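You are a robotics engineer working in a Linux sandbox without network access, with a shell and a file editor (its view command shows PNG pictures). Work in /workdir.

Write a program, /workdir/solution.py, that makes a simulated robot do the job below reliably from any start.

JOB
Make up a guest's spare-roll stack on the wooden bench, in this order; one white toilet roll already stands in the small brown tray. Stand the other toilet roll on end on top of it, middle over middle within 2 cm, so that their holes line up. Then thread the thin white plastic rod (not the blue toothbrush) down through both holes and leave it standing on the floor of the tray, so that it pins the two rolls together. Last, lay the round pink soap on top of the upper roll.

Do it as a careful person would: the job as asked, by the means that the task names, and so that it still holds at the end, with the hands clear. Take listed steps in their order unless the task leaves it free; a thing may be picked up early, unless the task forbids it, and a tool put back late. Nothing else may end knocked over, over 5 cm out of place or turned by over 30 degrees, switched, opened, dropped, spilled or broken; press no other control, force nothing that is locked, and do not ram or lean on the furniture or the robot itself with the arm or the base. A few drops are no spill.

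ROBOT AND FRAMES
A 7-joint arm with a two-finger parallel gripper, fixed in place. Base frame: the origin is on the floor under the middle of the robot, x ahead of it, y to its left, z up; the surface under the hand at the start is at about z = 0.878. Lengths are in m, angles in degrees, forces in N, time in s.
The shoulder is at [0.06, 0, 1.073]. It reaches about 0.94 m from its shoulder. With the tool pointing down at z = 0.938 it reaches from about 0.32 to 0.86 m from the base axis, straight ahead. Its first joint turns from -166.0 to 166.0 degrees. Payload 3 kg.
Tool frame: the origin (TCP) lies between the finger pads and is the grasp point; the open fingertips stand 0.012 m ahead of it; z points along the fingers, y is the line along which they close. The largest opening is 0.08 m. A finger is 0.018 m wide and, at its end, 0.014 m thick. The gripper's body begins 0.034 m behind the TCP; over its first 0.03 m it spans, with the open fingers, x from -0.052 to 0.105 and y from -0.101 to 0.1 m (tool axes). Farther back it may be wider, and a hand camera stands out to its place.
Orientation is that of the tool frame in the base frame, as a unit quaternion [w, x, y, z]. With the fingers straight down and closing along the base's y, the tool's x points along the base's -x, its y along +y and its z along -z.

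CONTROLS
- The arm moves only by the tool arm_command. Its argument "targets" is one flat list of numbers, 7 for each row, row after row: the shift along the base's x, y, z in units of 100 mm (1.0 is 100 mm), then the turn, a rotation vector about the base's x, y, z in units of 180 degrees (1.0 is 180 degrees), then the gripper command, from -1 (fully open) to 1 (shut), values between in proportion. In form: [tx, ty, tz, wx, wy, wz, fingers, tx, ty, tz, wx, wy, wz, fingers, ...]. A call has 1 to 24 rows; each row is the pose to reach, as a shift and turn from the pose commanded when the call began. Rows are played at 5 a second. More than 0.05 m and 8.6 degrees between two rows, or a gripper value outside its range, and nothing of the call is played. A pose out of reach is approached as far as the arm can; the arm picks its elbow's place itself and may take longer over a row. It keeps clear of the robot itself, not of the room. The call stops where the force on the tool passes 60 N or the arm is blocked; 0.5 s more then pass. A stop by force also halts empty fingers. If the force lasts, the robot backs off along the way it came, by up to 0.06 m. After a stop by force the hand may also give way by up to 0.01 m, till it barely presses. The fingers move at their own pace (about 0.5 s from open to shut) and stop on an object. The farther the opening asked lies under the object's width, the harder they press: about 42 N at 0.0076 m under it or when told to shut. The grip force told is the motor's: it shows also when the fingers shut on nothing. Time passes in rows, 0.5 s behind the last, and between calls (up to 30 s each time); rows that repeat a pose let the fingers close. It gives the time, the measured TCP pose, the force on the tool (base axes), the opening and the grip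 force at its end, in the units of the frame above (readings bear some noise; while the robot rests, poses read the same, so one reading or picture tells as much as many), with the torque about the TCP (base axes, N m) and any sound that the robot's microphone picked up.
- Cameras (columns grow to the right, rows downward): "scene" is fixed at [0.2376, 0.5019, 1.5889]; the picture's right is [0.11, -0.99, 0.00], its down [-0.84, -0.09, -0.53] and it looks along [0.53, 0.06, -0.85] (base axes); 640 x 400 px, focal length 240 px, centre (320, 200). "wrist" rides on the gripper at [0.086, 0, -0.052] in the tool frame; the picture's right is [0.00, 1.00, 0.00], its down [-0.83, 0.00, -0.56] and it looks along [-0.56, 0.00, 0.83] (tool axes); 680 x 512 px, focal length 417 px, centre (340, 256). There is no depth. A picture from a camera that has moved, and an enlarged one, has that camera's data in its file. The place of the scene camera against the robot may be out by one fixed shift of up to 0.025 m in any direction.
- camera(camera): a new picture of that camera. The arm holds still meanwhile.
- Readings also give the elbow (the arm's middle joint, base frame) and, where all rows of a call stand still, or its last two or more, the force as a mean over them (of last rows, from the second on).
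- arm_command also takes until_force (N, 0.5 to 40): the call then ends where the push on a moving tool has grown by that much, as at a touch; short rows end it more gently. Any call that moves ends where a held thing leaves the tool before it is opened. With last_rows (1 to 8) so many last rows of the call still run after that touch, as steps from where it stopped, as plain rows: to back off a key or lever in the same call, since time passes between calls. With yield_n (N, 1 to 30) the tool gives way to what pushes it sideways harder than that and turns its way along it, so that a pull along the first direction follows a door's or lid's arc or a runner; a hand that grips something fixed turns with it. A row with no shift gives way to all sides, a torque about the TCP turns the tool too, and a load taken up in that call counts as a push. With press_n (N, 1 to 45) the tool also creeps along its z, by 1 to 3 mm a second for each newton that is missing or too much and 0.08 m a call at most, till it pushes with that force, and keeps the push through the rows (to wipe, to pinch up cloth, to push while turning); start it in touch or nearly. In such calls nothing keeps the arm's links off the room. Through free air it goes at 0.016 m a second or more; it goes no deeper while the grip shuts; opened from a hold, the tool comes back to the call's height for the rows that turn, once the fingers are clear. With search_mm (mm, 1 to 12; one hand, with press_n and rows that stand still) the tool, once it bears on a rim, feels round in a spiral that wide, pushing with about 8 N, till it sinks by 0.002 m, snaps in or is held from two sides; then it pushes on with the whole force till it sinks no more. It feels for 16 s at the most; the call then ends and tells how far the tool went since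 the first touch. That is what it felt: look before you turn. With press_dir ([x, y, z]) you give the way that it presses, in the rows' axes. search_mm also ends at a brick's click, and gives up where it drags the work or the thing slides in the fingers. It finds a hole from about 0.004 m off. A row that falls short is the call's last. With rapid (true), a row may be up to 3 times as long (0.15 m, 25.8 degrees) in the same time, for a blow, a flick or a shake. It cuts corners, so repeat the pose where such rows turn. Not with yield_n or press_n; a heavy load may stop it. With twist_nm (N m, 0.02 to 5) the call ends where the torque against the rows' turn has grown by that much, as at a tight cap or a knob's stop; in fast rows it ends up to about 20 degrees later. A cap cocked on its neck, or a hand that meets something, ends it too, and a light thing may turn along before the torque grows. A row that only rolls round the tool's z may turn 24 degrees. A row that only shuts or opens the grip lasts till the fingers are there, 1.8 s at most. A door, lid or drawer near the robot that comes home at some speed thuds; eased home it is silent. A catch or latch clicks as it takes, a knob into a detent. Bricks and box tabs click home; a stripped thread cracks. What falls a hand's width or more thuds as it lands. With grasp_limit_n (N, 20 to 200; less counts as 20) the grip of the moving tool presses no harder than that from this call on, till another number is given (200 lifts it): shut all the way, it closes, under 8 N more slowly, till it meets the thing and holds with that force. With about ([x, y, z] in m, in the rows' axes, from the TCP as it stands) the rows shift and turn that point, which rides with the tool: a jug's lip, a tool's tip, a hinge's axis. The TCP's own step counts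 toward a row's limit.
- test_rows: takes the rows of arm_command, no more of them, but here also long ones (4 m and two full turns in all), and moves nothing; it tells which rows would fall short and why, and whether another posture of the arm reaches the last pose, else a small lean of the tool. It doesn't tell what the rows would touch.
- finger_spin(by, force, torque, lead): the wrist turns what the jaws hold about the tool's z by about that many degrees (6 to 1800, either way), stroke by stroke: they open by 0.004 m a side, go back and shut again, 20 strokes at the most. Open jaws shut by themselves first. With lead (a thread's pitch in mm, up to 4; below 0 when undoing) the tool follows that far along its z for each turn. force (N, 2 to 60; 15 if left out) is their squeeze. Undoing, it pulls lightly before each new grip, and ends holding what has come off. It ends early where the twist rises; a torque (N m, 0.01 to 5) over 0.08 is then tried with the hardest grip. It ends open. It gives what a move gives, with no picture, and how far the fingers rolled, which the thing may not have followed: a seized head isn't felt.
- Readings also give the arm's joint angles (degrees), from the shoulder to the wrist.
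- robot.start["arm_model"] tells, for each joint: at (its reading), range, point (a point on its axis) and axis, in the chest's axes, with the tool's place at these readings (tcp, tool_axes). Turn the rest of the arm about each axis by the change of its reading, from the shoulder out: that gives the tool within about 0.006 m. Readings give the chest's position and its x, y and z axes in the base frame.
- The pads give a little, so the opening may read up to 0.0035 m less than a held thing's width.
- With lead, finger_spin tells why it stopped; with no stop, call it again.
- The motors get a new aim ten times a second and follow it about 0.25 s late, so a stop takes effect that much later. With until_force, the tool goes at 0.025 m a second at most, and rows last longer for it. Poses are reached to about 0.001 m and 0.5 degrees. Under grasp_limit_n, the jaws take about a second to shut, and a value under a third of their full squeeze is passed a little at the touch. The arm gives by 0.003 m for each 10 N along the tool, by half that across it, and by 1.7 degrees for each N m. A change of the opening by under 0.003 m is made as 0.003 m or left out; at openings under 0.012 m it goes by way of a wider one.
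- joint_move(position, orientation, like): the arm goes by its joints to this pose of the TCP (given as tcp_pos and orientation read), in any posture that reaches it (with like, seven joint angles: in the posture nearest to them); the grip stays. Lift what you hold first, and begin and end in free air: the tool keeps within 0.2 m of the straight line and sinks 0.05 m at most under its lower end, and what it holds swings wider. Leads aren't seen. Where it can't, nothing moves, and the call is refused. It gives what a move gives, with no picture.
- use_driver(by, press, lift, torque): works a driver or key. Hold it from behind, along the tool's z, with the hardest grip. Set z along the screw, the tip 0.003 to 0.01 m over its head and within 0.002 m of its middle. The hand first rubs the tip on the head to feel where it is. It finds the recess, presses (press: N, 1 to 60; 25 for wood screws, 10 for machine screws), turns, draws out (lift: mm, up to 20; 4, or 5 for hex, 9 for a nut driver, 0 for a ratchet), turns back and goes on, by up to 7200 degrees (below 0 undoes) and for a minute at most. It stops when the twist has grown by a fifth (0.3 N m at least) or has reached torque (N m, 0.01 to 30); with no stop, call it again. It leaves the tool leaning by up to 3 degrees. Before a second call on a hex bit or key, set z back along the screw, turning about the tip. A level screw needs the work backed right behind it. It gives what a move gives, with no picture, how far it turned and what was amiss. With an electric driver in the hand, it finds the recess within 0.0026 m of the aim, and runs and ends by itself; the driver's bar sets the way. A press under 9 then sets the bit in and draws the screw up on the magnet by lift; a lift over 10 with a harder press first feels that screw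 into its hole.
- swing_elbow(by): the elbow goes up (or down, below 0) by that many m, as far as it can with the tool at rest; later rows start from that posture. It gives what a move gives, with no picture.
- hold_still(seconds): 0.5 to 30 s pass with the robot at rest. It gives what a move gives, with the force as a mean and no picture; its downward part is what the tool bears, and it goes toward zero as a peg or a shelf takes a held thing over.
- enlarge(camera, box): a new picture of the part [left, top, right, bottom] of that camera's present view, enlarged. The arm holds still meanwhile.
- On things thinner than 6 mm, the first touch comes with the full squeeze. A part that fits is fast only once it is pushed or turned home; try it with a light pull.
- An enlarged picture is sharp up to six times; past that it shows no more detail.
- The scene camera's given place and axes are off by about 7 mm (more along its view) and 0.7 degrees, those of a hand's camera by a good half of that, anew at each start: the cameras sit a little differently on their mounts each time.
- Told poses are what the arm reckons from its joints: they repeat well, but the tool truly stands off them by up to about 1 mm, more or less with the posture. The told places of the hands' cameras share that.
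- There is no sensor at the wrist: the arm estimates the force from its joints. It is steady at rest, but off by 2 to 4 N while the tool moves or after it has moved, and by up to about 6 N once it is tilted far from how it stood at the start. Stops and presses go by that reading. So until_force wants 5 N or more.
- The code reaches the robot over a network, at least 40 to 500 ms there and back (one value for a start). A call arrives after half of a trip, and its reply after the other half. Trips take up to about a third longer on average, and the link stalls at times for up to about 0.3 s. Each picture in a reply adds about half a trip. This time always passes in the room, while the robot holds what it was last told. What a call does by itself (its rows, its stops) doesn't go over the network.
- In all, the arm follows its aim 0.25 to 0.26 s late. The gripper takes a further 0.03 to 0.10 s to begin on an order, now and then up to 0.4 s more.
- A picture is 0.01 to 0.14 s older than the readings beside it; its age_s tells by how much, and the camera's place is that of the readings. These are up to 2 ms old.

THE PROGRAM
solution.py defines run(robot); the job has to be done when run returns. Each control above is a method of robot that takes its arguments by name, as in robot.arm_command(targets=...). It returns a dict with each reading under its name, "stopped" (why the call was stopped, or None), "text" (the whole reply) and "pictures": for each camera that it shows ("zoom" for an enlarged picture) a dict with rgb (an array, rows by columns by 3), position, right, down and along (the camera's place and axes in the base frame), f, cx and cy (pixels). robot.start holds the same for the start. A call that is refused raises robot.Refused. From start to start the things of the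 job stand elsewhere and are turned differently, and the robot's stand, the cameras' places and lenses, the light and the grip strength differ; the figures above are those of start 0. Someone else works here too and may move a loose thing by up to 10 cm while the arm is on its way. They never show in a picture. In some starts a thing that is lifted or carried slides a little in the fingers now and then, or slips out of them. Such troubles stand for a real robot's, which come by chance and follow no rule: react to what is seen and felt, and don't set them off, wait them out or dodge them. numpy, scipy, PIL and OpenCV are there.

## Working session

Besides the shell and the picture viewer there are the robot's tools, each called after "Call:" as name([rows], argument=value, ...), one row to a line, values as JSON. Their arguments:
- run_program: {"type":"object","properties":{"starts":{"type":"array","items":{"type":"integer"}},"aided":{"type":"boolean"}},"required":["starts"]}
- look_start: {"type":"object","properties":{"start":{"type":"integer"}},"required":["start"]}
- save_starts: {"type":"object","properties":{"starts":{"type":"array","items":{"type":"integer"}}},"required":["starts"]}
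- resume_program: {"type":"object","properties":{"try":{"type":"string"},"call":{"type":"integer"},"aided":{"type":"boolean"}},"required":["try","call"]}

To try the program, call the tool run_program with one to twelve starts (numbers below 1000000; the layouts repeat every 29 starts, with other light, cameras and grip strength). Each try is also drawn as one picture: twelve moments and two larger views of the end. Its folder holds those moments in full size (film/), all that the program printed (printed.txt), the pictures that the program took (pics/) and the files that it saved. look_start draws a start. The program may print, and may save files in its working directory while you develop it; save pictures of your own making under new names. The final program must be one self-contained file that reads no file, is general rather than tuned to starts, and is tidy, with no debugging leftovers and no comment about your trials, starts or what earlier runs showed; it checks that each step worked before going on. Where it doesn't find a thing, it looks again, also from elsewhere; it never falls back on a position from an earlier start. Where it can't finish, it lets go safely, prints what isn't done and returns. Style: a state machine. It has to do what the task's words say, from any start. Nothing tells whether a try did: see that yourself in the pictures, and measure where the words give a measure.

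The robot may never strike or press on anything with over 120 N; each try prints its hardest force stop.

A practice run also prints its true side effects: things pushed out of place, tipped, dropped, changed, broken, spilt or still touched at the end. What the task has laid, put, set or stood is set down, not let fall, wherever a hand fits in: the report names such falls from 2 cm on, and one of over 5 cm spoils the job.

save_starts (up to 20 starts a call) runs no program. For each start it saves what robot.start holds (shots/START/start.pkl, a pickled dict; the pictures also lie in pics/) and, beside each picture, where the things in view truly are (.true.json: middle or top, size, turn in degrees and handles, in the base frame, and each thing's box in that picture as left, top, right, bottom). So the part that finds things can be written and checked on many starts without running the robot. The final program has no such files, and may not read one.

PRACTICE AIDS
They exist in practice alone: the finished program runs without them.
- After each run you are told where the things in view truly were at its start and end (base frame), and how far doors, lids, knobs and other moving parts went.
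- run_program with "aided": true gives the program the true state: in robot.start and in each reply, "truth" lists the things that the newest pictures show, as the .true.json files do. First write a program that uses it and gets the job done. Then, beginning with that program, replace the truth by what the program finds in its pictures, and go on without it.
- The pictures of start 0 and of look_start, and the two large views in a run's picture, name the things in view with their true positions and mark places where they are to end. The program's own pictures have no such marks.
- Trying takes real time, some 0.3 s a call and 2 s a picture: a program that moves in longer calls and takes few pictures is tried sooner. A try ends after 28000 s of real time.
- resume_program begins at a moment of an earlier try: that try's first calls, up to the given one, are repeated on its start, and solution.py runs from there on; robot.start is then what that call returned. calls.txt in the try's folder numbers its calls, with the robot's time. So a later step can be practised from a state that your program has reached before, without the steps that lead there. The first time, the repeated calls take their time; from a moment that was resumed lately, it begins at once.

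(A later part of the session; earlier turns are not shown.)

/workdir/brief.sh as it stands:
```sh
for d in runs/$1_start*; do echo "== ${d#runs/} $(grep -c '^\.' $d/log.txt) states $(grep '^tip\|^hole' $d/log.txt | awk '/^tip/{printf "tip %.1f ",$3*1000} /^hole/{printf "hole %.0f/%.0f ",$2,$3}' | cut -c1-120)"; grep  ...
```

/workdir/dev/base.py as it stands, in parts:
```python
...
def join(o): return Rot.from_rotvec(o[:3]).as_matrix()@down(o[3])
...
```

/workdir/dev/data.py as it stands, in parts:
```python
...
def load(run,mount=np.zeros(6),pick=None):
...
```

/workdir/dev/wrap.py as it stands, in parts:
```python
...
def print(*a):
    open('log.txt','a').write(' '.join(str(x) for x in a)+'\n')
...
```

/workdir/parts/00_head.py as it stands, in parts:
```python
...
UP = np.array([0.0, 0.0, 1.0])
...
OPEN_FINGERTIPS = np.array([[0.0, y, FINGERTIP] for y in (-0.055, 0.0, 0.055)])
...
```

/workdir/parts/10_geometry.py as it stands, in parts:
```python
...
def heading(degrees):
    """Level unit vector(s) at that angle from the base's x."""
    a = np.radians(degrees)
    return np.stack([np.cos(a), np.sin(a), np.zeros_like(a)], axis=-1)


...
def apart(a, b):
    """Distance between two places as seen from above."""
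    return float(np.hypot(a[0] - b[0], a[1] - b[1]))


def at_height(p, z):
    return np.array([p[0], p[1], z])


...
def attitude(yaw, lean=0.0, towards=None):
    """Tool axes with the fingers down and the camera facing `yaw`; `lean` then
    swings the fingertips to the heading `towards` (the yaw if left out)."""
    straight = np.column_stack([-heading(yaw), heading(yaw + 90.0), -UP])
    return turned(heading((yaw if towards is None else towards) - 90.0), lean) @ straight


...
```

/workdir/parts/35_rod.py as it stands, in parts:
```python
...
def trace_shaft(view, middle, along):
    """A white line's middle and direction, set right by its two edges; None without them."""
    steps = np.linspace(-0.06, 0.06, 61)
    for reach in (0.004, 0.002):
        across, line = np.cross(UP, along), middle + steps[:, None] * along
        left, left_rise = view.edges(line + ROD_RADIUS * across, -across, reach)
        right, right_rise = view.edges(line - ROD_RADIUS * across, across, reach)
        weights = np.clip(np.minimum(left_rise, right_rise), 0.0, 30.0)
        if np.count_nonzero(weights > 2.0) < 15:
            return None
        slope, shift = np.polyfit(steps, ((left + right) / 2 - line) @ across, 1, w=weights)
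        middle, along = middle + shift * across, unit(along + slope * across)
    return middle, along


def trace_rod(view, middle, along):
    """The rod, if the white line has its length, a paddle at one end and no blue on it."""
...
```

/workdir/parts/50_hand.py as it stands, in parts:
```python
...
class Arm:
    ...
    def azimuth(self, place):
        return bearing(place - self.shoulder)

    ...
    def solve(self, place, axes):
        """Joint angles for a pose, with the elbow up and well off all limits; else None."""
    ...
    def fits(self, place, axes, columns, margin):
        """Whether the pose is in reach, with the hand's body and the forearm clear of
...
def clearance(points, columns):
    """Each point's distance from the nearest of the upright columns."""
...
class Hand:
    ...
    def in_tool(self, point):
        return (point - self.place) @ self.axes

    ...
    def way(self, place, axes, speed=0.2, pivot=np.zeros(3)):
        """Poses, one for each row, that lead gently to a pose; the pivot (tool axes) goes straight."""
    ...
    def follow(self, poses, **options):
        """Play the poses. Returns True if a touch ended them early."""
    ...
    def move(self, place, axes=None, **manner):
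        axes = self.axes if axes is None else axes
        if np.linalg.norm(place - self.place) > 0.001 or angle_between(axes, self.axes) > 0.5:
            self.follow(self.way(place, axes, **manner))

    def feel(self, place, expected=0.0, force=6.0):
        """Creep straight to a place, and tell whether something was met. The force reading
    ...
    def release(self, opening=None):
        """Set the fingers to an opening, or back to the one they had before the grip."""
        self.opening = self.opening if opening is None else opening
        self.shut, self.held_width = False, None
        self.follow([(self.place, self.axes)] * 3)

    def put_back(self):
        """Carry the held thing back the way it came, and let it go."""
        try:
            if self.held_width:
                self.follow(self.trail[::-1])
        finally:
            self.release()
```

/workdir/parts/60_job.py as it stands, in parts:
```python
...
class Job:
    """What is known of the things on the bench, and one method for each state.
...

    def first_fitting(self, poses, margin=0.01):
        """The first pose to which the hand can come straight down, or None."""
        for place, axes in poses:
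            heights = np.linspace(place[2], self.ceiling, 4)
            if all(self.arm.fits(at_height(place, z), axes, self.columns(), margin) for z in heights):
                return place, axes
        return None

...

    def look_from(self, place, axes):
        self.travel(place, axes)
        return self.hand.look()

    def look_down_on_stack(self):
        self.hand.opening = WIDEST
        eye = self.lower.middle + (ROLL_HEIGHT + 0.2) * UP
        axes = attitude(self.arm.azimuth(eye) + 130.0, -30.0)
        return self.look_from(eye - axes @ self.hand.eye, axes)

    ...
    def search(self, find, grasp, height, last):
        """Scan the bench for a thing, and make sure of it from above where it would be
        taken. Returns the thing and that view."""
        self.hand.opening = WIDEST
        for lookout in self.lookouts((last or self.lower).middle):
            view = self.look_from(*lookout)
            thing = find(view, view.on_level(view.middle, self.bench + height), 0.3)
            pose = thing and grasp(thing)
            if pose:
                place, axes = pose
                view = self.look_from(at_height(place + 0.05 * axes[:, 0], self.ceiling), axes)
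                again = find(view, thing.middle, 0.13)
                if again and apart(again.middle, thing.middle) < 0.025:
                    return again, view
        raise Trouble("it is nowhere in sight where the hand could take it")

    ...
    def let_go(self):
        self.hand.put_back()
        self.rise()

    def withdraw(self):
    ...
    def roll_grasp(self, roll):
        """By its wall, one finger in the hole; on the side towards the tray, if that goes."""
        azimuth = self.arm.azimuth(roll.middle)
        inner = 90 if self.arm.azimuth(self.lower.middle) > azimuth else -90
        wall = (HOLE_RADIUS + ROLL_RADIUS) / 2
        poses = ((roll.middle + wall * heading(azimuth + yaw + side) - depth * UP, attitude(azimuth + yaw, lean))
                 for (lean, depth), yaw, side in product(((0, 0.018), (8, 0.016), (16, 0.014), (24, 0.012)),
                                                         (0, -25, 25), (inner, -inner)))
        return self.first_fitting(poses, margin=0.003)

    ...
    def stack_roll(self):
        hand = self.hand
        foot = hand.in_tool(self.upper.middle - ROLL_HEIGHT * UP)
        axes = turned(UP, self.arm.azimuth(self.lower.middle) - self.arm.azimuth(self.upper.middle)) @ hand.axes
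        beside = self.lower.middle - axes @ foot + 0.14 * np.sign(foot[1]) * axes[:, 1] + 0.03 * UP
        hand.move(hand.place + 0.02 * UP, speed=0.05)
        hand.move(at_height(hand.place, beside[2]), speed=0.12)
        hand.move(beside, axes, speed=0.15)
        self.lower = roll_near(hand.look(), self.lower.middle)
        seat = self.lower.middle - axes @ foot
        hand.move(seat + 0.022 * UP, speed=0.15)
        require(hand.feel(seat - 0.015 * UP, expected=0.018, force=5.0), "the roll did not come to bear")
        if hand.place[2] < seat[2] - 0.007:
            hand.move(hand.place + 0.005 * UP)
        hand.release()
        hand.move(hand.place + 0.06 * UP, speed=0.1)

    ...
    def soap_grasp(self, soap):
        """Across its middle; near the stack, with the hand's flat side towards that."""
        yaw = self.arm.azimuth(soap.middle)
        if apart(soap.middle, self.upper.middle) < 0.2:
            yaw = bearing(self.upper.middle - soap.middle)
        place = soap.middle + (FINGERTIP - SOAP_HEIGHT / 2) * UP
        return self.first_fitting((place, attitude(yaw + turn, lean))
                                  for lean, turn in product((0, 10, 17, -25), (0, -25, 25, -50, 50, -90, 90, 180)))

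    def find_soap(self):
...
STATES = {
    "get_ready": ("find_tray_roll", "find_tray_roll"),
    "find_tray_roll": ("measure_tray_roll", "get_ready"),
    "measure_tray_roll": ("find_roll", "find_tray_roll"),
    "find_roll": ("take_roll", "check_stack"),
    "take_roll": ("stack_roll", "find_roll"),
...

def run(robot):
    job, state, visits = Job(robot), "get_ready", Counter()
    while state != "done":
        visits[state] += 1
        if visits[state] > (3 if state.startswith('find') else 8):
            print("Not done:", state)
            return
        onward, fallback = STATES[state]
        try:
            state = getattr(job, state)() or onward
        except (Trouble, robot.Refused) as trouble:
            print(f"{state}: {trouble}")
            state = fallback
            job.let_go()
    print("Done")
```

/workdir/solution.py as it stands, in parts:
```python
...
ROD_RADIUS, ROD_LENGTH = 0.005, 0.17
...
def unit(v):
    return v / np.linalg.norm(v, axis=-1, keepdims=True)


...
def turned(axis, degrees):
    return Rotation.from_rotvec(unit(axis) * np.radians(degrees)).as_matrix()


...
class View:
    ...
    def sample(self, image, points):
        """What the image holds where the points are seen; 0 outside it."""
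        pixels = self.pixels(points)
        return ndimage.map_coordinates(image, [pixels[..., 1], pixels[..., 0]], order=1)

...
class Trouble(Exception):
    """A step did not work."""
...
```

```bash
cd /workdir; python3 - <<'EOF'
s=open('parts/60_job.py').read()
a=s.index('    def first_fitting'); b=s.index('    def look_from')
s=s[:a]+'''    def over(self, place, axes):
        """The place at the ceiling over a low one, drawn in as far as the reach demands."""
        inward = -heading(self.arm.azimuth(place))
        places = [at_height(place + back * inward, max(place[2], self.ceiling)) for back in np.arange(0, 0.2, 0.02)]
        return next((high for high in places if self.arm.solve(high, axes) is not None), places[0])

    def first_fitting(self, poses, margin=0.01):
        """The first pose to which the hand can come down, or None."""
        for place, axes in poses:
            if self.arm.fits(place, axes, self.columns(), margin):
                way_down = np.linspace(place + 0.06 * UP, self.over(place, axes), 4)
                if all(self.arm.fits(step, axes, self.columns(), margin) for step in way_down):
                    return place, axes
        return None

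    def rise(self):
        hand = self.hand
        if hand.place[2] < self.ceiling - 0.005:
            high = self.over(hand.place, hand.axes)
            if apart(high, hand.place) > 0.01:
                hand.move(hand.place + 0.03 * UP)
            hand.move(high)

    def travel(self, place, axes):
        """Go to a pose; over the top of the rolls, if they are in the direct way."""
        poses, columns = self.hand.way(place, axes), self.columns()
        tips = np.vstack([p + OPEN_FINGERTIPS @ r.T for p, r in poses])
        if clearance(tips, columns).min() < 0.025 or not all(self.arm.fits(*pose, columns, 0.02) for pose in poses):
            self.rise()
            self.hand.move(self.over(place, axes), axes)
        self.hand.move(place, axes)

'''+s[b:]
s=s.replace("view = self.look_from(at_height(place + 0.05 * axes[:, 0], self.ceiling), axes)","view = self.look_from(self.over(place + 0.05 * axes[:, 0] - 0.12 * axes[:, 2], axes), axes)")
s=s.replace('''        poses = ((roll.middle + wall * heading(azimuth + yaw + side) - depth * UP, attitude(azimuth + yaw, lean))
                 for (lean, depth), yaw, side in product(((0, 0.018), (8, 0.016), (16, 0.014), (24, 0.012)),
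                                                         (0, -25, 25), (inner, -inner)))
''','''        depths = {0: 0.018, 8: 0.016, 16: 0.014, 24: 0.011, 31: 0.005}  # by lean
        poses = ((roll.middle + wall * heading(azimuth + yaw + side) - depths[lean] * UP, attitude(azimuth + yaw, lean))
                 for lean, yaw, side in product(depths, (0, -25, 25), (inner, -inner)))
''')
s=s.replace('''        return self.first_fitting((place, attitude(yaw + turn, lean))
                                  for lean, turn in product((0, 10, 17, -25), (0, -25, 25, -50, 50, -90, 90, 180)))
''','''        turns = sorted(range(-160, 181, 20), key=abs)
        return self.first_fitting((place, attitude(yaw + turn, lean))
                                  for lean, turn in product((0, 10, 17, -17, -26, -34), turns))
''')
open('parts/60_job.py','w').write(s)
EOF
time python3 dev/cover.py
cat > dev/moved.py <<'EOF'
import pickle,sys,glob,numpy as np,os
for run in sorted(sum([glob.glob('runs/'+a+'_*') for a in sys.argv[1:]],[])):
    if not os.path.exists(run+'/rec.pkl'): continue
    rec=pickle.load(open(run+'/rec.pkl','rb')); seen={}
    for i,(n,kw,o,st) in enumerate(rec):
        if 'tcp_pos' in o: last=o
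        if 'grasp_limit_n' in kw: seen[st[5:]]='x'
        for nm in ('roll','rod','soap'):
            T=sorted([t for t in o.get('truth') or [] if t['name'].endswith(nm) and 'centre' in t],key=lambda t:t['centre'][2])
            if nm=='roll':
                if len(T)==2 and 'z' not in seen: seen['z']=T[0]['centre'][2]
                T=[t for t in T if abs(t['centre'][2]-seen.get('z',0))<0.002]
            if not T or isinstance(seen.get(nm),str): continue
            c=np.array(T[0]['centre']); p=seen.get(nm)
            if p is not None and np.linalg.norm(c-p[0])>0.004: print(run[5:],nm,st,'d=%.3f dir=%d r=%.2f>%.2f dyaw=%d tcpdist %.3f>%.3f'%(np.linalg.norm(c-p[0]),np.degrees(np.arctan2(*(c-p[0])[1::-1])),np.hypot(p[0][0]-.06,p[0][1]),np.hypot(c[0]-.06,c[1]),T[0]['yaw']-p[1],p[2],np.linalg.norm(p[0]-last['tcp_pos'])))
            seen[nm]=(c,T[0]['yaw'],np.linalg.norm(c-last['tcp_pos']))
EOF
python3 dev/moved.py 008 009 010
```

```text
[(('rod', -24), 6), (('rod', 0), 237), (('rod', 12), 26), (('roll', 0), 206), (('roll', 16), 24), (('roll', 24), 12), (('roll', 31), 7), (('roll', 8), 32), (('roll', None), 7), (('soap', -26), 10), (('soap', -34), 4), (('soap', 0), 226), (('soap', 10), 36), (('soap', 17), 15), (('soap', None), 11)]
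[('roll', 3, 1, 0.89, 0.313, 35), ('roll', 3, 2, 0.91, 0.34, 40), ('roll', 3, 3, 0.9, 0.365, 50), ('roll', 11, 2, 0.9, 0.35, 62), ('roll', 11, 3, 0.9, 0.354, 63), ('roll', 27, 2, 0.9, 0.364, 60), ('roll', 27, 3, 0.89, 0.377, 63), ('soap', 2, 1, 0.57, 0.097, -102), ('soap', 9, 6, 0.58, 0.1, -108), ('soap', 11, 1, 0.85, 0.264, -57), ('soap', 11, 6, 0.67, 0.112, -100), ('soap', 11, 7, 0.66, 0.12, -102), ('soap', 21, 2, 0.62, 0.092, -120), ('soap', 22, 1, 0.84, 0.255, -54), ('soap', 22, 4, 0.76, 0.13, -47), ('soap', 22, 6, 0.66, 0.112, -97), ('soap', 26, 6, 0.55, 0.101, -114), ('soap', 27, 5, 0.66, 0.103, -91)]
010_start10 roll take_roll d=0.038 dir=62 r=0.64>0.67 dyaw=-1 tcpdist 0.222>0.100
010_start10 roll take_roll d=0.025 dir=63 r=0.67>0.70 dyaw=0 tcpdist 0.102>0.102
010_start5 rod take_rod d=0.053 dir=94 r=0.61>0.64 dyaw=-3 tcpdist 0.261>0.042
010_start8 roll take_roll d=0.052 dir=-21 r=0.66>0.65 dyaw=-5 tcpdist 0.220>0.098
real	0m16.319s
user	0m16.209s
sys	0m0.078s
```

```bash
cd /workdir; python3 - <<'EOF'
s=open('parts/60_job.py').read()
s=s.replace('''                place, axes = pose
                view = self.look_from(self.over(place + 0.05 * axes[:, 0] - 0.12 * axes[:, 2], axes), axes)
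''','''                view = self.look_at(thing.middle, pose[1])
''')
s=s.replace('''    def look_down_on_stack''','''    def look_at(self, point, axes):
        """From the ceiling, with the point in the part of the picture that the fingers leave free."""
        sight, under = axes @ [-0.4, 0.0, 1.0], point - axes @ self.hand.eye
        return self.look_from(self.over(under + sight * (self.ceiling - under[2]) / sight[2], axes), axes)

    def look_down_on_stack''')
s=s.replace("hand.move(at_height(hand.place, beside[2]), speed=0.12)","hand.move(at_height(self.over(hand.place, hand.axes), beside[2]), speed=0.12)")
i=s.index('\n\ndef run(robot)')
s=s[:i]+'''GOALS = {
    "check_stack": "standing the spare roll on the one in the tray",
    "check_rod": "threading the rod through both rolls",
    "check_soap": "laying the soap on top",
}
MOST_VISITS = 7


def run(robot):
    job, state, visits = Job(robot), "get_ready", Counter()
    while state != "done" and visits[state] < MOST_VISITS:
        visits[state] += 1
        onward, fallback = STATES[state]
        try:
            state = getattr(job, state)() or onward
        except (Trouble, robot.Refused) as trouble:
            print(f"{state}: {trouble}")
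            job.let_go()
            state = fallback
    if state == "done":
        print("Done: the rolls are stacked and pinned, with the soap on top.")
    else:
        job.let_go()
        ahead = list(STATES)[list(STATES).index(state):]
        print("Not done:", "; ".join(GOALS[name] for name in ahead if name in GOALS))
'''
s=s.replace('''        self.hand.put_back()
        self.rise()
''','''        """Put back whatever is held, open the fingers and get clear, as far as each goes."""
        for step in (self.hand.carry_back, self.hand.release, self.rise):
            try:
                step()
            except (Trouble, self.hand.robot.Refused) as trouble:
                print(f"letting go: {trouble}")
''')
open('parts/60_job.py','w').write(s)
s=open('parts/50_hand.py').read()
i=s.index('    def put_back')
s=s[:i]+'''    def carry_back(self):
        """Bring the held thing back the way it came."""
        if self.held_width:
            self.follow(self.trail[::-1])
'''
open('parts/50_hand.py','w').write(s)
s=open('parts/35_rod.py').read()
s=s.replace('''        middle, along = middle + shift * across, unit(along + slope * across)
    return middle, along
''','''        middle, along = middle + shift * across, unit(along + slope * across)
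    line = middle + steps[weights > 0, None] * along
    left, core, right = (view.sample(view.white, line + side * 1.4 * ROD_RADIUS * across) for side in (1, 0, -1))
    return (middle, along) if np.median(core / (np.maximum(left, right) + 1.0)) > 1.1 else None
''')
open('parts/35_rod.py','w').write(s)
EOF
cat > dev/place.py <<'EOF'


# ---- practice: put things at awkward places first
_rng=np.random.default_rng(); _done=set(); MOST_VISITS=4
def _placing(name,thing,target,spin):
    f=getattr(Job,name)
    def g(job):
        f(job)
        if name in _done: return
        _done.add(name); h=job.hand; th=getattr(job,thing); held=h.in_tool(th.middle)
        for k in range(300):
            R=turned(UP,_rng.uniform(-spin,spin)); t=at_height(target(job,th),th.middle[2]+0.003); axes=R@h.axes; p=t-axes@held
            P=t+np.outer(np.linspace(-.085,.085,9),R@th.along) if thing=='rod' else [t]
            if min(apart(q,job.lower.middle) for q in P)<{'rod':0.11,'soap':0.135,'upper':0.155}[thing] or min((q-job.lower.middle)@heading(45) for q in P)<-0.06: continue
            if thing=='rod' and job.soap and min(apart(q,job.soap.middle) for q in P)<0.06: continue
            if job.first_fitting([(p,axes)],0.003): break
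        else: return
        h.move(h.place+0.04*UP,speed=0.06)
        if thing=='upper': h.move(p+0.04*UP,axes)
        else: job.travel(p+0.04*UP,axes)
        h.feel(p,expected=0.01); h.release(); job.rise(); raise Trouble('SCEN placed at %s'%t)
    setattr(Job,name,g)
_placing('take_rod','rod',lambda j,t:j.lower.middle+heading(45)*_rng.uniform(0.08,0.22)+heading(-45)*_rng.uniform(0.02,0.3),90)
_placing('take_soap','soap',lambda j,t:j.lower.middle+heading(45)*_rng.uniform(0.1,0.22)+heading(-45)*_rng.uniform(0.02,0.5),40)
EOF
cat parts/*.py dev/place.py dev/wrap.py > solution.py; python3 -c "import solution"
```

```text
(no output)
```

Call:
run_program(starts=[12,13,15,17,18,19,20,25], aided=true)

```text
start 12: the program ran to its end; ended at 292 s after 139 calls; force stops 0; side effects: none; picture: runs/011_start12/film.png
truly, at the start (base frame, m): toilet roll middle [0.112, 0.716, 0.923], turned -71.0 degrees; toilet roll middle [0.37, 0.555, 0.927], turned -135.0 degrees; stirring rod middle [0.544, 0.382, 0.879], turned -135.0 degrees; tag tray top [0.37, 0.555, 0.878], turned -135.0 degrees; guest soap middle [0.665, 0.304, 0.883], turned 165.0 degrees; tag tray middle [0.37, 0.555, 0.885], turned -135.0 degrees
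truly, at the end (base frame, m): toilet roll middle [0.371, 0.558, 1.025], turned -101.0 degrees; toilet roll middle [0.37, 0.556, 0.927], turned -135.0 degrees; stirring rod middle [0.588, 0.493, 0.879], turned -69.0 degrees; tag tray top [0.37, 0.555, 0.878], turned -135.0 degrees; guest soap middle [0.665, 0.304, 0.883], turned 165.0 degrees; tag tray middle [0.37, 0.555, 0.885], turned -135.0 degrees; kitchen scale tare button middle [0.302, 0.862, 0.893], slid to -0.0 (shut 0.0, open 0.002)
truly, parts that move: kitchen scale tare button slides from 0 (shut) to 2 (open) mm: -0 at the start, -0 to -0 on the way, -0 at the end; clothes peg jaw turns from 0 (shut) to 17 (open) degrees: -0 at the start, -0 to -0 on the way, -0 at the end; bathroom cleaner spray trigger turns from 0 (shut) to 20 (open) degrees: -0 at the start, -0 to -0 on the way, -0 at the end

start 13: the program ran to its end; ended at 237 s after 128 calls; force stops 0; side effects: none; picture: runs/011_start13/film.png
truly, at the start (base frame, m): toilet roll middle [0.127, 0.693, 0.927], turned 122.0 degrees; toilet roll middle [0.338, 0.526, 0.931], turned -140.0 degrees; stirring rod middle [0.495, 0.338, 0.883], turned -140.0 degrees; tag tray top [0.338, 0.526, 0.882], turned -140.0 degrees; guest soap middle [0.485, 0.229, 0.886], turned -115.0 degrees
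truly, at the end (base frame, m): toilet roll middle [0.336, 0.526, 1.029], turned 99.0 degrees; toilet roll middle [0.338, 0.526, 0.931], turned -140.0 degrees; guest soap middle [0.335, 0.527, 1.086], turned -154.0 degrees; tag tray middle [0.338, 0.526, 0.889], turned -140.0 degrees
truly, parts that move: kitchen scale tare button slides from 0 (shut) to 2 (open) mm: -0 at the start, -0 to -0 on the way, -0 at the end; top mending drawer slides from 0 (shut) to 578 (open) mm: 0 at the start, 0 to 0 on the way, 0 at the end; right detergent cupboard door turns from 0 (shut) to 95 (open) degrees: 0 at the start, 0 to 0 on the way, 0 at the end; clothes peg jaw turns from 0 (shut) to 17 (open) degrees: -0 at the start, -0 to -0 on the way, -0 at the end

start 15: the program ran to its end; ended at 365 s after 200 calls; force stops 0; side effects: none; picture: runs/011_start15/film.png
truly, at the start (base frame, m): toilet roll middle [0.157, 0.725, 0.931], turned -41.0 degrees; toilet roll middle [0.241, 0.603, 0.935], turned -131.0 degrees; stirring rod middle [0.427, 0.443, 0.887], turned -131.0 degrees; tag tray top [0.241, 0.603, 0.886], turned -131.0 degrees; guest soap middle [0.54, 0.372, 0.89], turned 142.0 degrees
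truly, at the end (base frame, m): toilet roll middle [0.242, 0.603, 1.033], turned -51.0 degrees; toilet roll middle [0.239, 0.604, 0.935], turned -131.0 degrees; guest soap middle [0.241, 0.601, 1.09], turned 151.0 degrees; tag tray middle [0.239, 0.604, 0.893], turned -131.0 degrees
truly, parts that move: kitchen scale tare button slides from 0 (shut) to 2 (open) mm: -0 at the start, -0 to -0 on the way, -0 at the end; clothes peg jaw turns from 0 (shut) to 17 (open) degrees: -0 at the start, -0 to -0 on the way, -0 at the end; top mending drawer slides from 0 (shut) to 578 (open) mm: 0 at the start, 0 to 0 on the way, 0 at the end

start 17: the program ran to its end; ended at 157 s after 72 calls; force stops 0; side effects: none; picture: runs/011_start17/film.png
truly, at the start (base frame, m): toilet roll middle [0.024, 0.714, 0.928], turned -126.0 degrees; toilet roll middle [0.263, 0.624, 0.932], turned -130.0 degrees; stirring rod middle [0.452, 0.467, 0.884], turned -130.0 degrees; tag tray top [0.263, 0.624, 0.882], turned -130.0 degrees; guest soap middle [0.477, 0.377, 0.887], turned -42.0 degrees
truly, at the end (base frame, m): toilet roll middle [0.263, 0.625, 1.03], turned -150.0 degrees; toilet roll middle [0.263, 0.624, 0.932], turned -130.0 degrees; stirring rod middle [0.54, 0.571, 0.884], turned -147.0 degrees; tag tray top [0.263, 0.624, 0.882], turned -130.0 degrees; guest soap middle [0.477, 0.377, 0.887], turned -42.0 degrees; tag tray middle [0.263, 0.624, 0.89], turned -130.0 degrees; kitchen scale tare button middle [0.168, 0.924, 0.898], slid to -0.0 (shut 0.0, open 0.002)
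truly, parts that move: kitchen scale tare button slides from 0 (shut) to 2 (open) mm: -0 at the start, -0 to -0 on the way, -0 at the end

start 18: the program ran to its end; ended at 238 s after 138 calls; force stops 0; side effects: none; picture: runs/011_start18/film.png
truly, at the start (base frame, m): toilet roll middle [0.178, 0.661, 0.922], turned -155.0 degrees; toilet roll middle [0.379, 0.503, 0.926], turned -140.0 degrees; stirring rod middle [0.535, 0.314, 0.878], turned -140.0 degrees; tag tray top [0.379, 0.503, 0.877], turned -140.0 degrees; guest soap middle [0.41, 0.3, 0.881], turned 116.0 degrees
truly, at the end (base frame, m): toilet roll middle [0.373, 0.507, 1.024], turned 177.0 degrees; toilet roll middle [0.379, 0.503, 0.926], turned -140.0 degrees; guest soap middle [0.37, 0.507, 1.081], turned 128.0 degrees; tag tray middle [0.379, 0.503, 0.884], turned -140.0 degrees
truly, parts that move: kitchen scale tare button slides from 0 (shut) to 2 (open) mm: -0 at the start, -0 to -0 on the way, -0 at the end; top peg drawer slides from 0 (shut) to 578 (open) mm: 0 at the start, 0 to 0 on the way, 0 at the end; right detergent cupboard door turns from 0 (shut) to 95 (open) degrees: 0 at the start, 0 to 0 on the way, 0 at the end; top mending drawer slides from 0 (shut) to 578 (open) mm: 0 at the start, 0 to 0 on the way, 0 at the end

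start 19: the program ran to its end; ended at 321 s after 161 calls; force stops 0; side effects: none; picture: runs/011_start19/film.png
truly, at the start (base frame, m): toilet roll middle [0.257, 0.615, 0.925], turned -150.0 degrees; toilet roll middle [0.415, 0.556, 0.929], turned -141.0 degrees; stirring rod middle [0.57, 0.366, 0.881], turned -141.0 degrees; tag tray top [0.415, 0.556, 0.879], turned -141.0 degrees; guest soap middle [0.639, 0.399, 0.883], turned 120.0 degrees; tag tray middle [0.415, 0.556, 0.887], turned -141.0 degrees
truly, at the end (base frame, m): toilet roll middle [0.411, 0.559, 1.027], turned -163.0 degrees; toilet roll middle [0.416, 0.557, 0.929], turned -141.0 degrees; guest soap middle [0.41, 0.559, 1.083], turned 144.0 degrees; tag tray middle [0.415, 0.556, 0.887], turned -141.0 degrees
truly, parts that move: kitchen scale tare button slides from 0 (shut) to 2 (open) mm: -0 at the start, -0 to -0 on the way, -0 at the end

start 20: the program ran to its end; ended at 249 s after 133 calls; force stops 0; side effects: none; picture: runs/011_start20/film.png
truly, at the start (base frame, m): toilet roll middle [0.069, 0.661, 0.935], turned -7.0 degrees; toilet roll middle [0.23, 0.581, 0.938], turned -128.0 degrees; stirring rod middle [0.423, 0.43, 0.89], turned -128.0 degrees; tag tray top [0.23, 0.581, 0.889], turned -128.0 degrees; guest soap middle [0.536, 0.351, 0.893], turned 179.0 degrees
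truly, at the end (base frame, m): toilet roll middle [0.223, 0.582, 1.036], turned -26.0 degrees; toilet roll middle [0.229, 0.581, 0.938], turned -128.0 degrees; guest soap middle [0.222, 0.582, 1.093], turned -153.0 degrees; tag tray middle [0.23, 0.581, 0.896], turned -128.0 degrees
truly, parts that move: kitchen scale tare button slides from 0 (shut) to 2 (open) mm: -0 at the start, -0 to -0 on the way, -0 at the end; top mending drawer slides from 0 (shut) to 578 (open) mm: 0 at the start, 0 to 0 on the way, 0 at the end

start 25: the program ran to its end; ended at 251 s after 150 calls; force stops 0; side effects: none; picture: runs/011_start25/film.png
truly, at the start (base frame, m): toilet roll middle [0.152, 0.706, 0.926], turned 152.0 degrees; toilet roll middle [0.314, 0.5, 0.93], turned -134.0 degrees; stirring rod middle [0.491, 0.33, 0.882], turned -134.0 degrees; tag tray top [0.314, 0.5, 0.881], turned -134.0 degrees; guest soap middle [0.457, 0.474, 0.885], turned 126.0 degrees; tag tray middle [0.314, 0.5, 0.888], turned -134.0 degrees
truly, at the end (base frame, m): toilet roll middle [0.314, 0.504, 1.028], turned 128.0 degrees; toilet roll middle [0.315, 0.5, 0.93], turned -134.0 degrees; stirring rod middle [0.315, 0.509, 0.966], turned 132.0 degrees; guest soap middle [0.639, 0.365, 0.893], turned 151.0 degrees; silk wash bottle cap middle [0.766, 0.558, 1.038], turned -38.0 degrees; silk wash bottle middle [0.766, 0.558, 0.961], turned -38.0 degrees; pressing board middle [0.924, 0.297, 0.884], turned -44.0 degrees; handkerchief middle [0.942, 0.283, 0.891], its own corners [[0.727, 0.283, 0.891], [0.926, 0.084, 0.894], [1.136, 0.279, 0.891], [0.938, 0.479, 0.891]], 100% lying open; tag tray middle [0.314, 0.5, 0.888], turned -134.0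 degrees; bathroom cleaner spray middle [0.966, 0.615, 1.012], turned 46.0 degrees
truly, parts that move: kitchen scale tare button slides from 0 (shut) to 2 (open) mm: -0 at the start, -0 to -0 on the way, -0 at the end; clothes peg jaw turns from 0 (shut) to 17 (open) degrees: -0 at the start, -0 to -0 on the way, -0 at the end; clothes peg jaw turns from 0 (shut) to 17 (open) degrees: -0 at the start, -0 to -0 on the way, -0 at the end; clothes peg jaw turns from 0 (shut) to 17 (open) degrees: -0 at the start, -0 to -0 on the way, -0 at the end; clothes peg jaw turns from 0 (shut) to 17 (open) degrees: -0 at the start, -0 to -0 on the way, -0 at the end
```

```bash
cd /workdir; bash brief.sh 011 130
```

```text
== 011_start12 19 states hole 14/22 hole 14/22 hole 14/20 
stack_roll: the roll did not come to bear
check_stack: the roll is not seen in its place
take_rod: the rod has moved
take_rod: SCEN placed at [0.5903 0.4945 0.8832]
   ! 195.3 out of reach, approached as far as the arm can row 4 (row 4: the arm would meet the robot's body; short by 0.006 m and 
find_rod: the arm fell short of its pose
find_rod: it is nowhere in sight where the hand could take it
Not done: threading the rod through both rolls; laying the soap on top
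== 011_start13 23 states hole 20/26 tip -1.1 hole 21/128 
take_rod: SCEN placed at [0.6409 0.4985 0.8869]
take_soap: SCEN placed at [0.628  0.4597 0.8901]
== 011_start15 39 states hole 19/25 hole 23/30 hole 23/31 tip -5.8 tip -2.0 hole 21/83 
take_rod: SCEN placed at [0.5705 0.5305 0.89  ]
   ! 113.8 stopped in row 24 the held thing left the tool; the commanded pose is now the measured one
rest_rod: it slipped out of the fingers
   ! 147.0 stopped in row 5 the held thing left the tool; the commanded pose is now the measured one
rest_rod: it slipped out of the fingers
take_soap: SCEN placed at [0.6429 0.3604 0.8932]
   ! 284.9 heard thud
   ! 284.9 stopped in row 10 the held thing left the tool; the commanded pose is now the measured one
lay_soap: it slipped out of the fingers
check_soap: the soap does not lie on the upper roll
== 011_start17 15 states hole 13/20 hole 11/17 hole 12/21 hole 11/18 
take_rod: SCEN placed at [0.542  0.5688 0.887 ]
   ! 101.5 out of reach, approached as far as the arm can row 16 (row 16: the arm is stretched; short by 0.011 m and 3.0 degrees)
find_rod: the arm fell short of its pose
   ! 122.7 out of reach, approached as far as the arm can row 16 (row 16: the arm is stretched; short by 0.011 m and 4.0 degrees)
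find_rod: the arm fell short of its pose
   ! 144.9 out of reach, approached as far as the arm can row 16 (row 16: the arm is stretched; short by 0.011 m and 3.0 degrees)
find_rod: the arm fell short of its pose
Not done: threading the rod through both rolls; laying the soap on top
== 011_start18 25 states hole 13/20 tip -1.6 hole 12/63 
take_roll: the roll is not seen in its place
take_rod: SCEN placed at [0.6676 0.499  0.8814]
take_soap: SCEN placed at [0.6864 0.4157 0.8845]
== 011_start19 29 states hole 13/18 tip -2.0 hole 15/81 
stack_roll: the roll did not come to bear
check_stack: the roll is not seen in its place
take_rod: the rod has moved
take_rod: SCEN placed at [0.6619 0.4611 0.884 ]
take_soap: SCEN placed at [0.6483 0.4707 0.8872]
== 011_start20 25 states hole 23/30 tip 1.0 hole 25/131 
take_rod: the rod has moved
take_rod: SCEN placed at [0.4798 0.5652 0.894 ]
take_soap: SCEN placed at [0.5157 0.4528 0.8973]
== 011_start25 28 states hole 11/16 tip -2.1 hole 10/43 
   ! 35.4 heard thud
   ! 35.4 stopped in row 6 the held thing left the tool; the commanded pose is now the measured one
stack_roll: it slipped out of the fingers
check_stack: the roll is not seen in its place
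take_rod: SCEN placed at [0.5973 0.5172 0.8852]
take_soap: SCEN placed at [0.641  0.3655 0.8908]
take_soap: the soap has moved
take_soap: the soap has moved
take_soap: the soap has moved
Not done: laying the soap on top
```

```bash
cd /workdir && wc -l parts/*.py && cat parts/00_head.py parts/10_geometry.py parts/20_view.py
```

```text
   45 parts/00_head.py
   56 parts/10_geometry.py
   75 parts/20_view.py
   97 parts/30_rolls.py
  108 parts/35_rod.py
  184 parts/50_hand.py
  373 parts/60_job.py
  938 total
"""Make up a guest's spare-roll stack: roll on roll, rod through both, soap on top."""
from collections import Counter
from dataclasses import dataclass
from itertools import product

import cv2
import numpy as np
from scipy import ndimage
from scipy.optimize import least_squares
from scipy.spatial.transform import Rotation

UP = np.array([0.0, 0.0, 1.0])

# Rough sizes, for recognising things; what matters is measured on the spot.
BENCH_Z = 0.878
ROLL_RADIUS, ROLL_HEIGHT, HOLE_RADIUS = 0.053, 0.098, 0.021
ROD_RADIUS, ROD_LENGTH = 0.005, 0.17
SOAP_RADIUS, SOAP_HEIGHT = 0.026, 0.016
TRAY_FLOOR = 0.0035

# The gripper in tool axes; on a finger, y counts outward from the face of its pad.
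FINGERTIP = 0.012
FINGER_HULL = np.array([[x, y, z] for x in (-0.012, 0.012)
                        for y, z in ((-0.002, 0.014), (0.018, 0.014), (0.03, -0.03), (-0.002, -0.03))])
HAND_BODY = np.array([[x, y, z] for z in (-0.034, -0.065, -0.1)
                      for xs, half in (((-0.052, -0.02, 0.01, 0.035), 0.101), ((0.06, 0.085, 0.11), 0.025))
                      for x in xs for y in np.linspace(-half, half, 9)])
OPEN_FINGERTIPS = np.array([[0.0, y, FINGERTIP] for y in (-0.055, 0.0, 0.055)])
LINK_RADIUS = 0.06
WIDEST = 0.08
GRIP_FORCE = 20
ROW_TIME = 0.2

# Degrees between the fingers and the rod held by its butt: leaning, the arm reaches higher.
ROD_SLANT = 20.0


class Trouble(Exception):
    """A step did not work."""


def require(value, complaint):
    if not value:
        raise Trouble(complaint)
    return value


# ---------------------------------------------------------------- geometry

def unit(v):
    return v / np.linalg.norm(v, axis=-1, keepdims=True)


def heading(degrees):
    """Level unit vector(s) at that angle from the base's x."""
    a = np.radians(degrees)
    return np.stack([np.cos(a), np.sin(a), np.zeros_like(a)], axis=-1)


def bearing(v):
    return float(np.degrees(np.arctan2(v[1], v[0])))


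def apart(a, b):
    """Distance between two places as seen from above."""
    return float(np.hypot(a[0] - b[0], a[1] - b[1]))


def at_height(p, z):
    return np.array([p[0], p[1], z])


def turned(axis, degrees):
    return Rotation.from_rotvec(unit(axis) * np.radians(degrees)).as_matrix()


def angle_between(r1, r2):
    return float(np.degrees(Rotation.from_matrix(r1 @ r2.T).magnitude()))


def attitude(yaw, lean=0.0, towards=None):
    """Tool axes with the fingers down and the camera facing `yaw`; `lean` then
    swings the fingertips to the heading `towards` (the yaw if left out)."""
    straight = np.column_stack([-heading(yaw), heading(yaw + 90.0), -UP])
    return turned(heading((yaw if towards is None else towards) - 90.0), lean) @ straight


def spokes(axis, count):
    """Unit vectors all round an axis."""
    first = unit(np.cross(axis, np.eye(3)[np.argmin(np.abs(axis))]))
    a = np.linspace(0.0, 2 * np.pi, count, endpoint=False)[:, None]
    return np.cos(a) * first + np.sin(a) * np.cross(axis, first)


def lattice(xs, ys, zs):
    return np.stack(np.meshgrid(xs, ys, zs, indexing="ij"), axis=-1).reshape(-1, 3)


def tool_pose(reading):
    w, x, y, z = reading["orientation"]
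    return np.array(reading["tcp_pos"], float), Rotation.from_quat([x, y, z, w]).as_matrix()


# ---------------------------------------------------------------- pictures

class View:
    """A picture of the hand's camera. `mount` is the shift and the turn, in tool
    axes, by which that camera sits off its told place."""

    def __init__(self, picture, reading, mount):
        self.picture = picture
        self.focal = picture["f"]
        self.middle = np.array([picture["cx"], picture["cy"]]) - 0.5
        self.tcp, self.tool = tool_pose(reading)
        self.remount(mount)
        rgb = cv2.GaussianBlur(np.asarray(picture["rgb"], np.float32), (0, 0), 0.8) + 4.0
        self.white, self.bright = rgb.min(axis=2), rgb.max(axis=2)
        self.pink = np.log(rgb[..., 0] * rgb[..., 2] / rgb[..., 1] ** 2)
        self.blue = np.log(rgb[..., 2] / rgb[..., 0])
        self.free = np.ones_like(self.white)
        for side in (-1, 1):
            finger = (FINGER_HULL + [0.0, reading["finger_gap"] / 2, 0.0]) * [1, side, 1]
            corners = self.pixels(self.tcp + finger @ self.tool.T)
            cv2.fillConvexPoly(self.free, cv2.convexHull(corners.astype(np.int32)), 0.0)

    def remount(self, mount):
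        told = np.column_stack([self.picture[k] for k in ("right", "down", "along")])
        self.axes = (Rotation.from_rotvec(self.tool @ mount[3:]) * Rotation.from_matrix(told)).as_matrix()
        self.eye = np.asarray(self.picture["position"], float) + self.tool @ mount[:3]

    def pixels(self, points):
        local = (points - self.eye) @ self.axes
        return self.middle + self.focal * local[..., :2] / np.maximum(local[..., 2:], 1e-3)

    def on_level(self, pixels, z):
        """The places at height z that are seen at these pixels."""
        local = (np.asarray(pixels, float) - self.middle) / self.focal
        rays = np.concatenate([local, np.ones_like(local[..., :1])], axis=-1) @ self.axes.T
        return self.eye + rays * (z - self.eye[2]) / np.minimum(rays[..., 2:], -0.05)

    def sample(self, image, points):
        """What the image holds where the points are seen; 0 outside it."""
        pixels = self.pixels(points)
        return ndimage.map_coordinates(image, [pixels[..., 1], pixels[..., 0]], order=1)

    def shows(self, points):
        """Which of the points lie in the picture, and not behind a finger."""
        return self.sample(self.free, points) > 0.99

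    def flattened(self, image, corner, column, row, cells):
        """The image redrawn on a square grid in space, given by its corner and the
        steps to the next column and row; NaN where that is out of sight."""
        lens = np.array([[self.focal, 0, self.middle[0]], [0, self.focal, self.middle[1]], [0, 0, 1]])
        mapping = lens @ self.axes.T @ np.column_stack([column, row, corner - self.eye])
        return cv2.warpPerspective(np.where(self.free > 0, image, np.float32("nan")), mapping, (cells, cells),
                                   flags=cv2.INTER_LINEAR | cv2.WARP_INVERSE_MAP, borderValue=np.nan)

    def edges(self, points, normals, reach, step=0.00025):
        """Where the picture whitens most steeply within `reach` of each point along
        its normal, and by how much over a millimetre (0 where that is not in sight)."""
        offsets = np.arange(-reach - 2 * step, reach + 2.5 * step, step)
        normals = np.broadcast_to(normals, points.shape)
        line = points[:, None] + offsets[:, None] * normals[:, None]
        values, seen = self.sample(self.white, line), self.shows(line)
        rise = (values[:, 4:] - values[:, :-4]) * (seen[:, 4:] & seen[:, :-4])
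        rows, best = np.arange(len(points)), np.argmax(rise[:, 1:-1], axis=1) + 1
        before, peak, after = rise[rows, best - 1], rise[rows, best], rise[rows, best + 1]
        shift = np.clip(0.5 * (after - before) / np.maximum(2 * peak - before - after, 1e-6), -1, 1)
        found = points + (offsets[best + 2] + shift * step)[:, None] * normals
        return found, peak * (peak >= np.maximum(before, after)) * seen[:, len(offsets) // 2]


def outlines(mask):
    """Pixel outlines of the mask's patches, but for the tiny and the huge ones."""
    found = cv2.findContours(mask.astype(np.uint8), cv2.RETR_LIST, cv2.CHAIN_APPROX_NONE)[0]
    return [line[:, 0] for line in found if 40 < len(line) < 1200 and cv2.contourArea(line, True) < 0]
```

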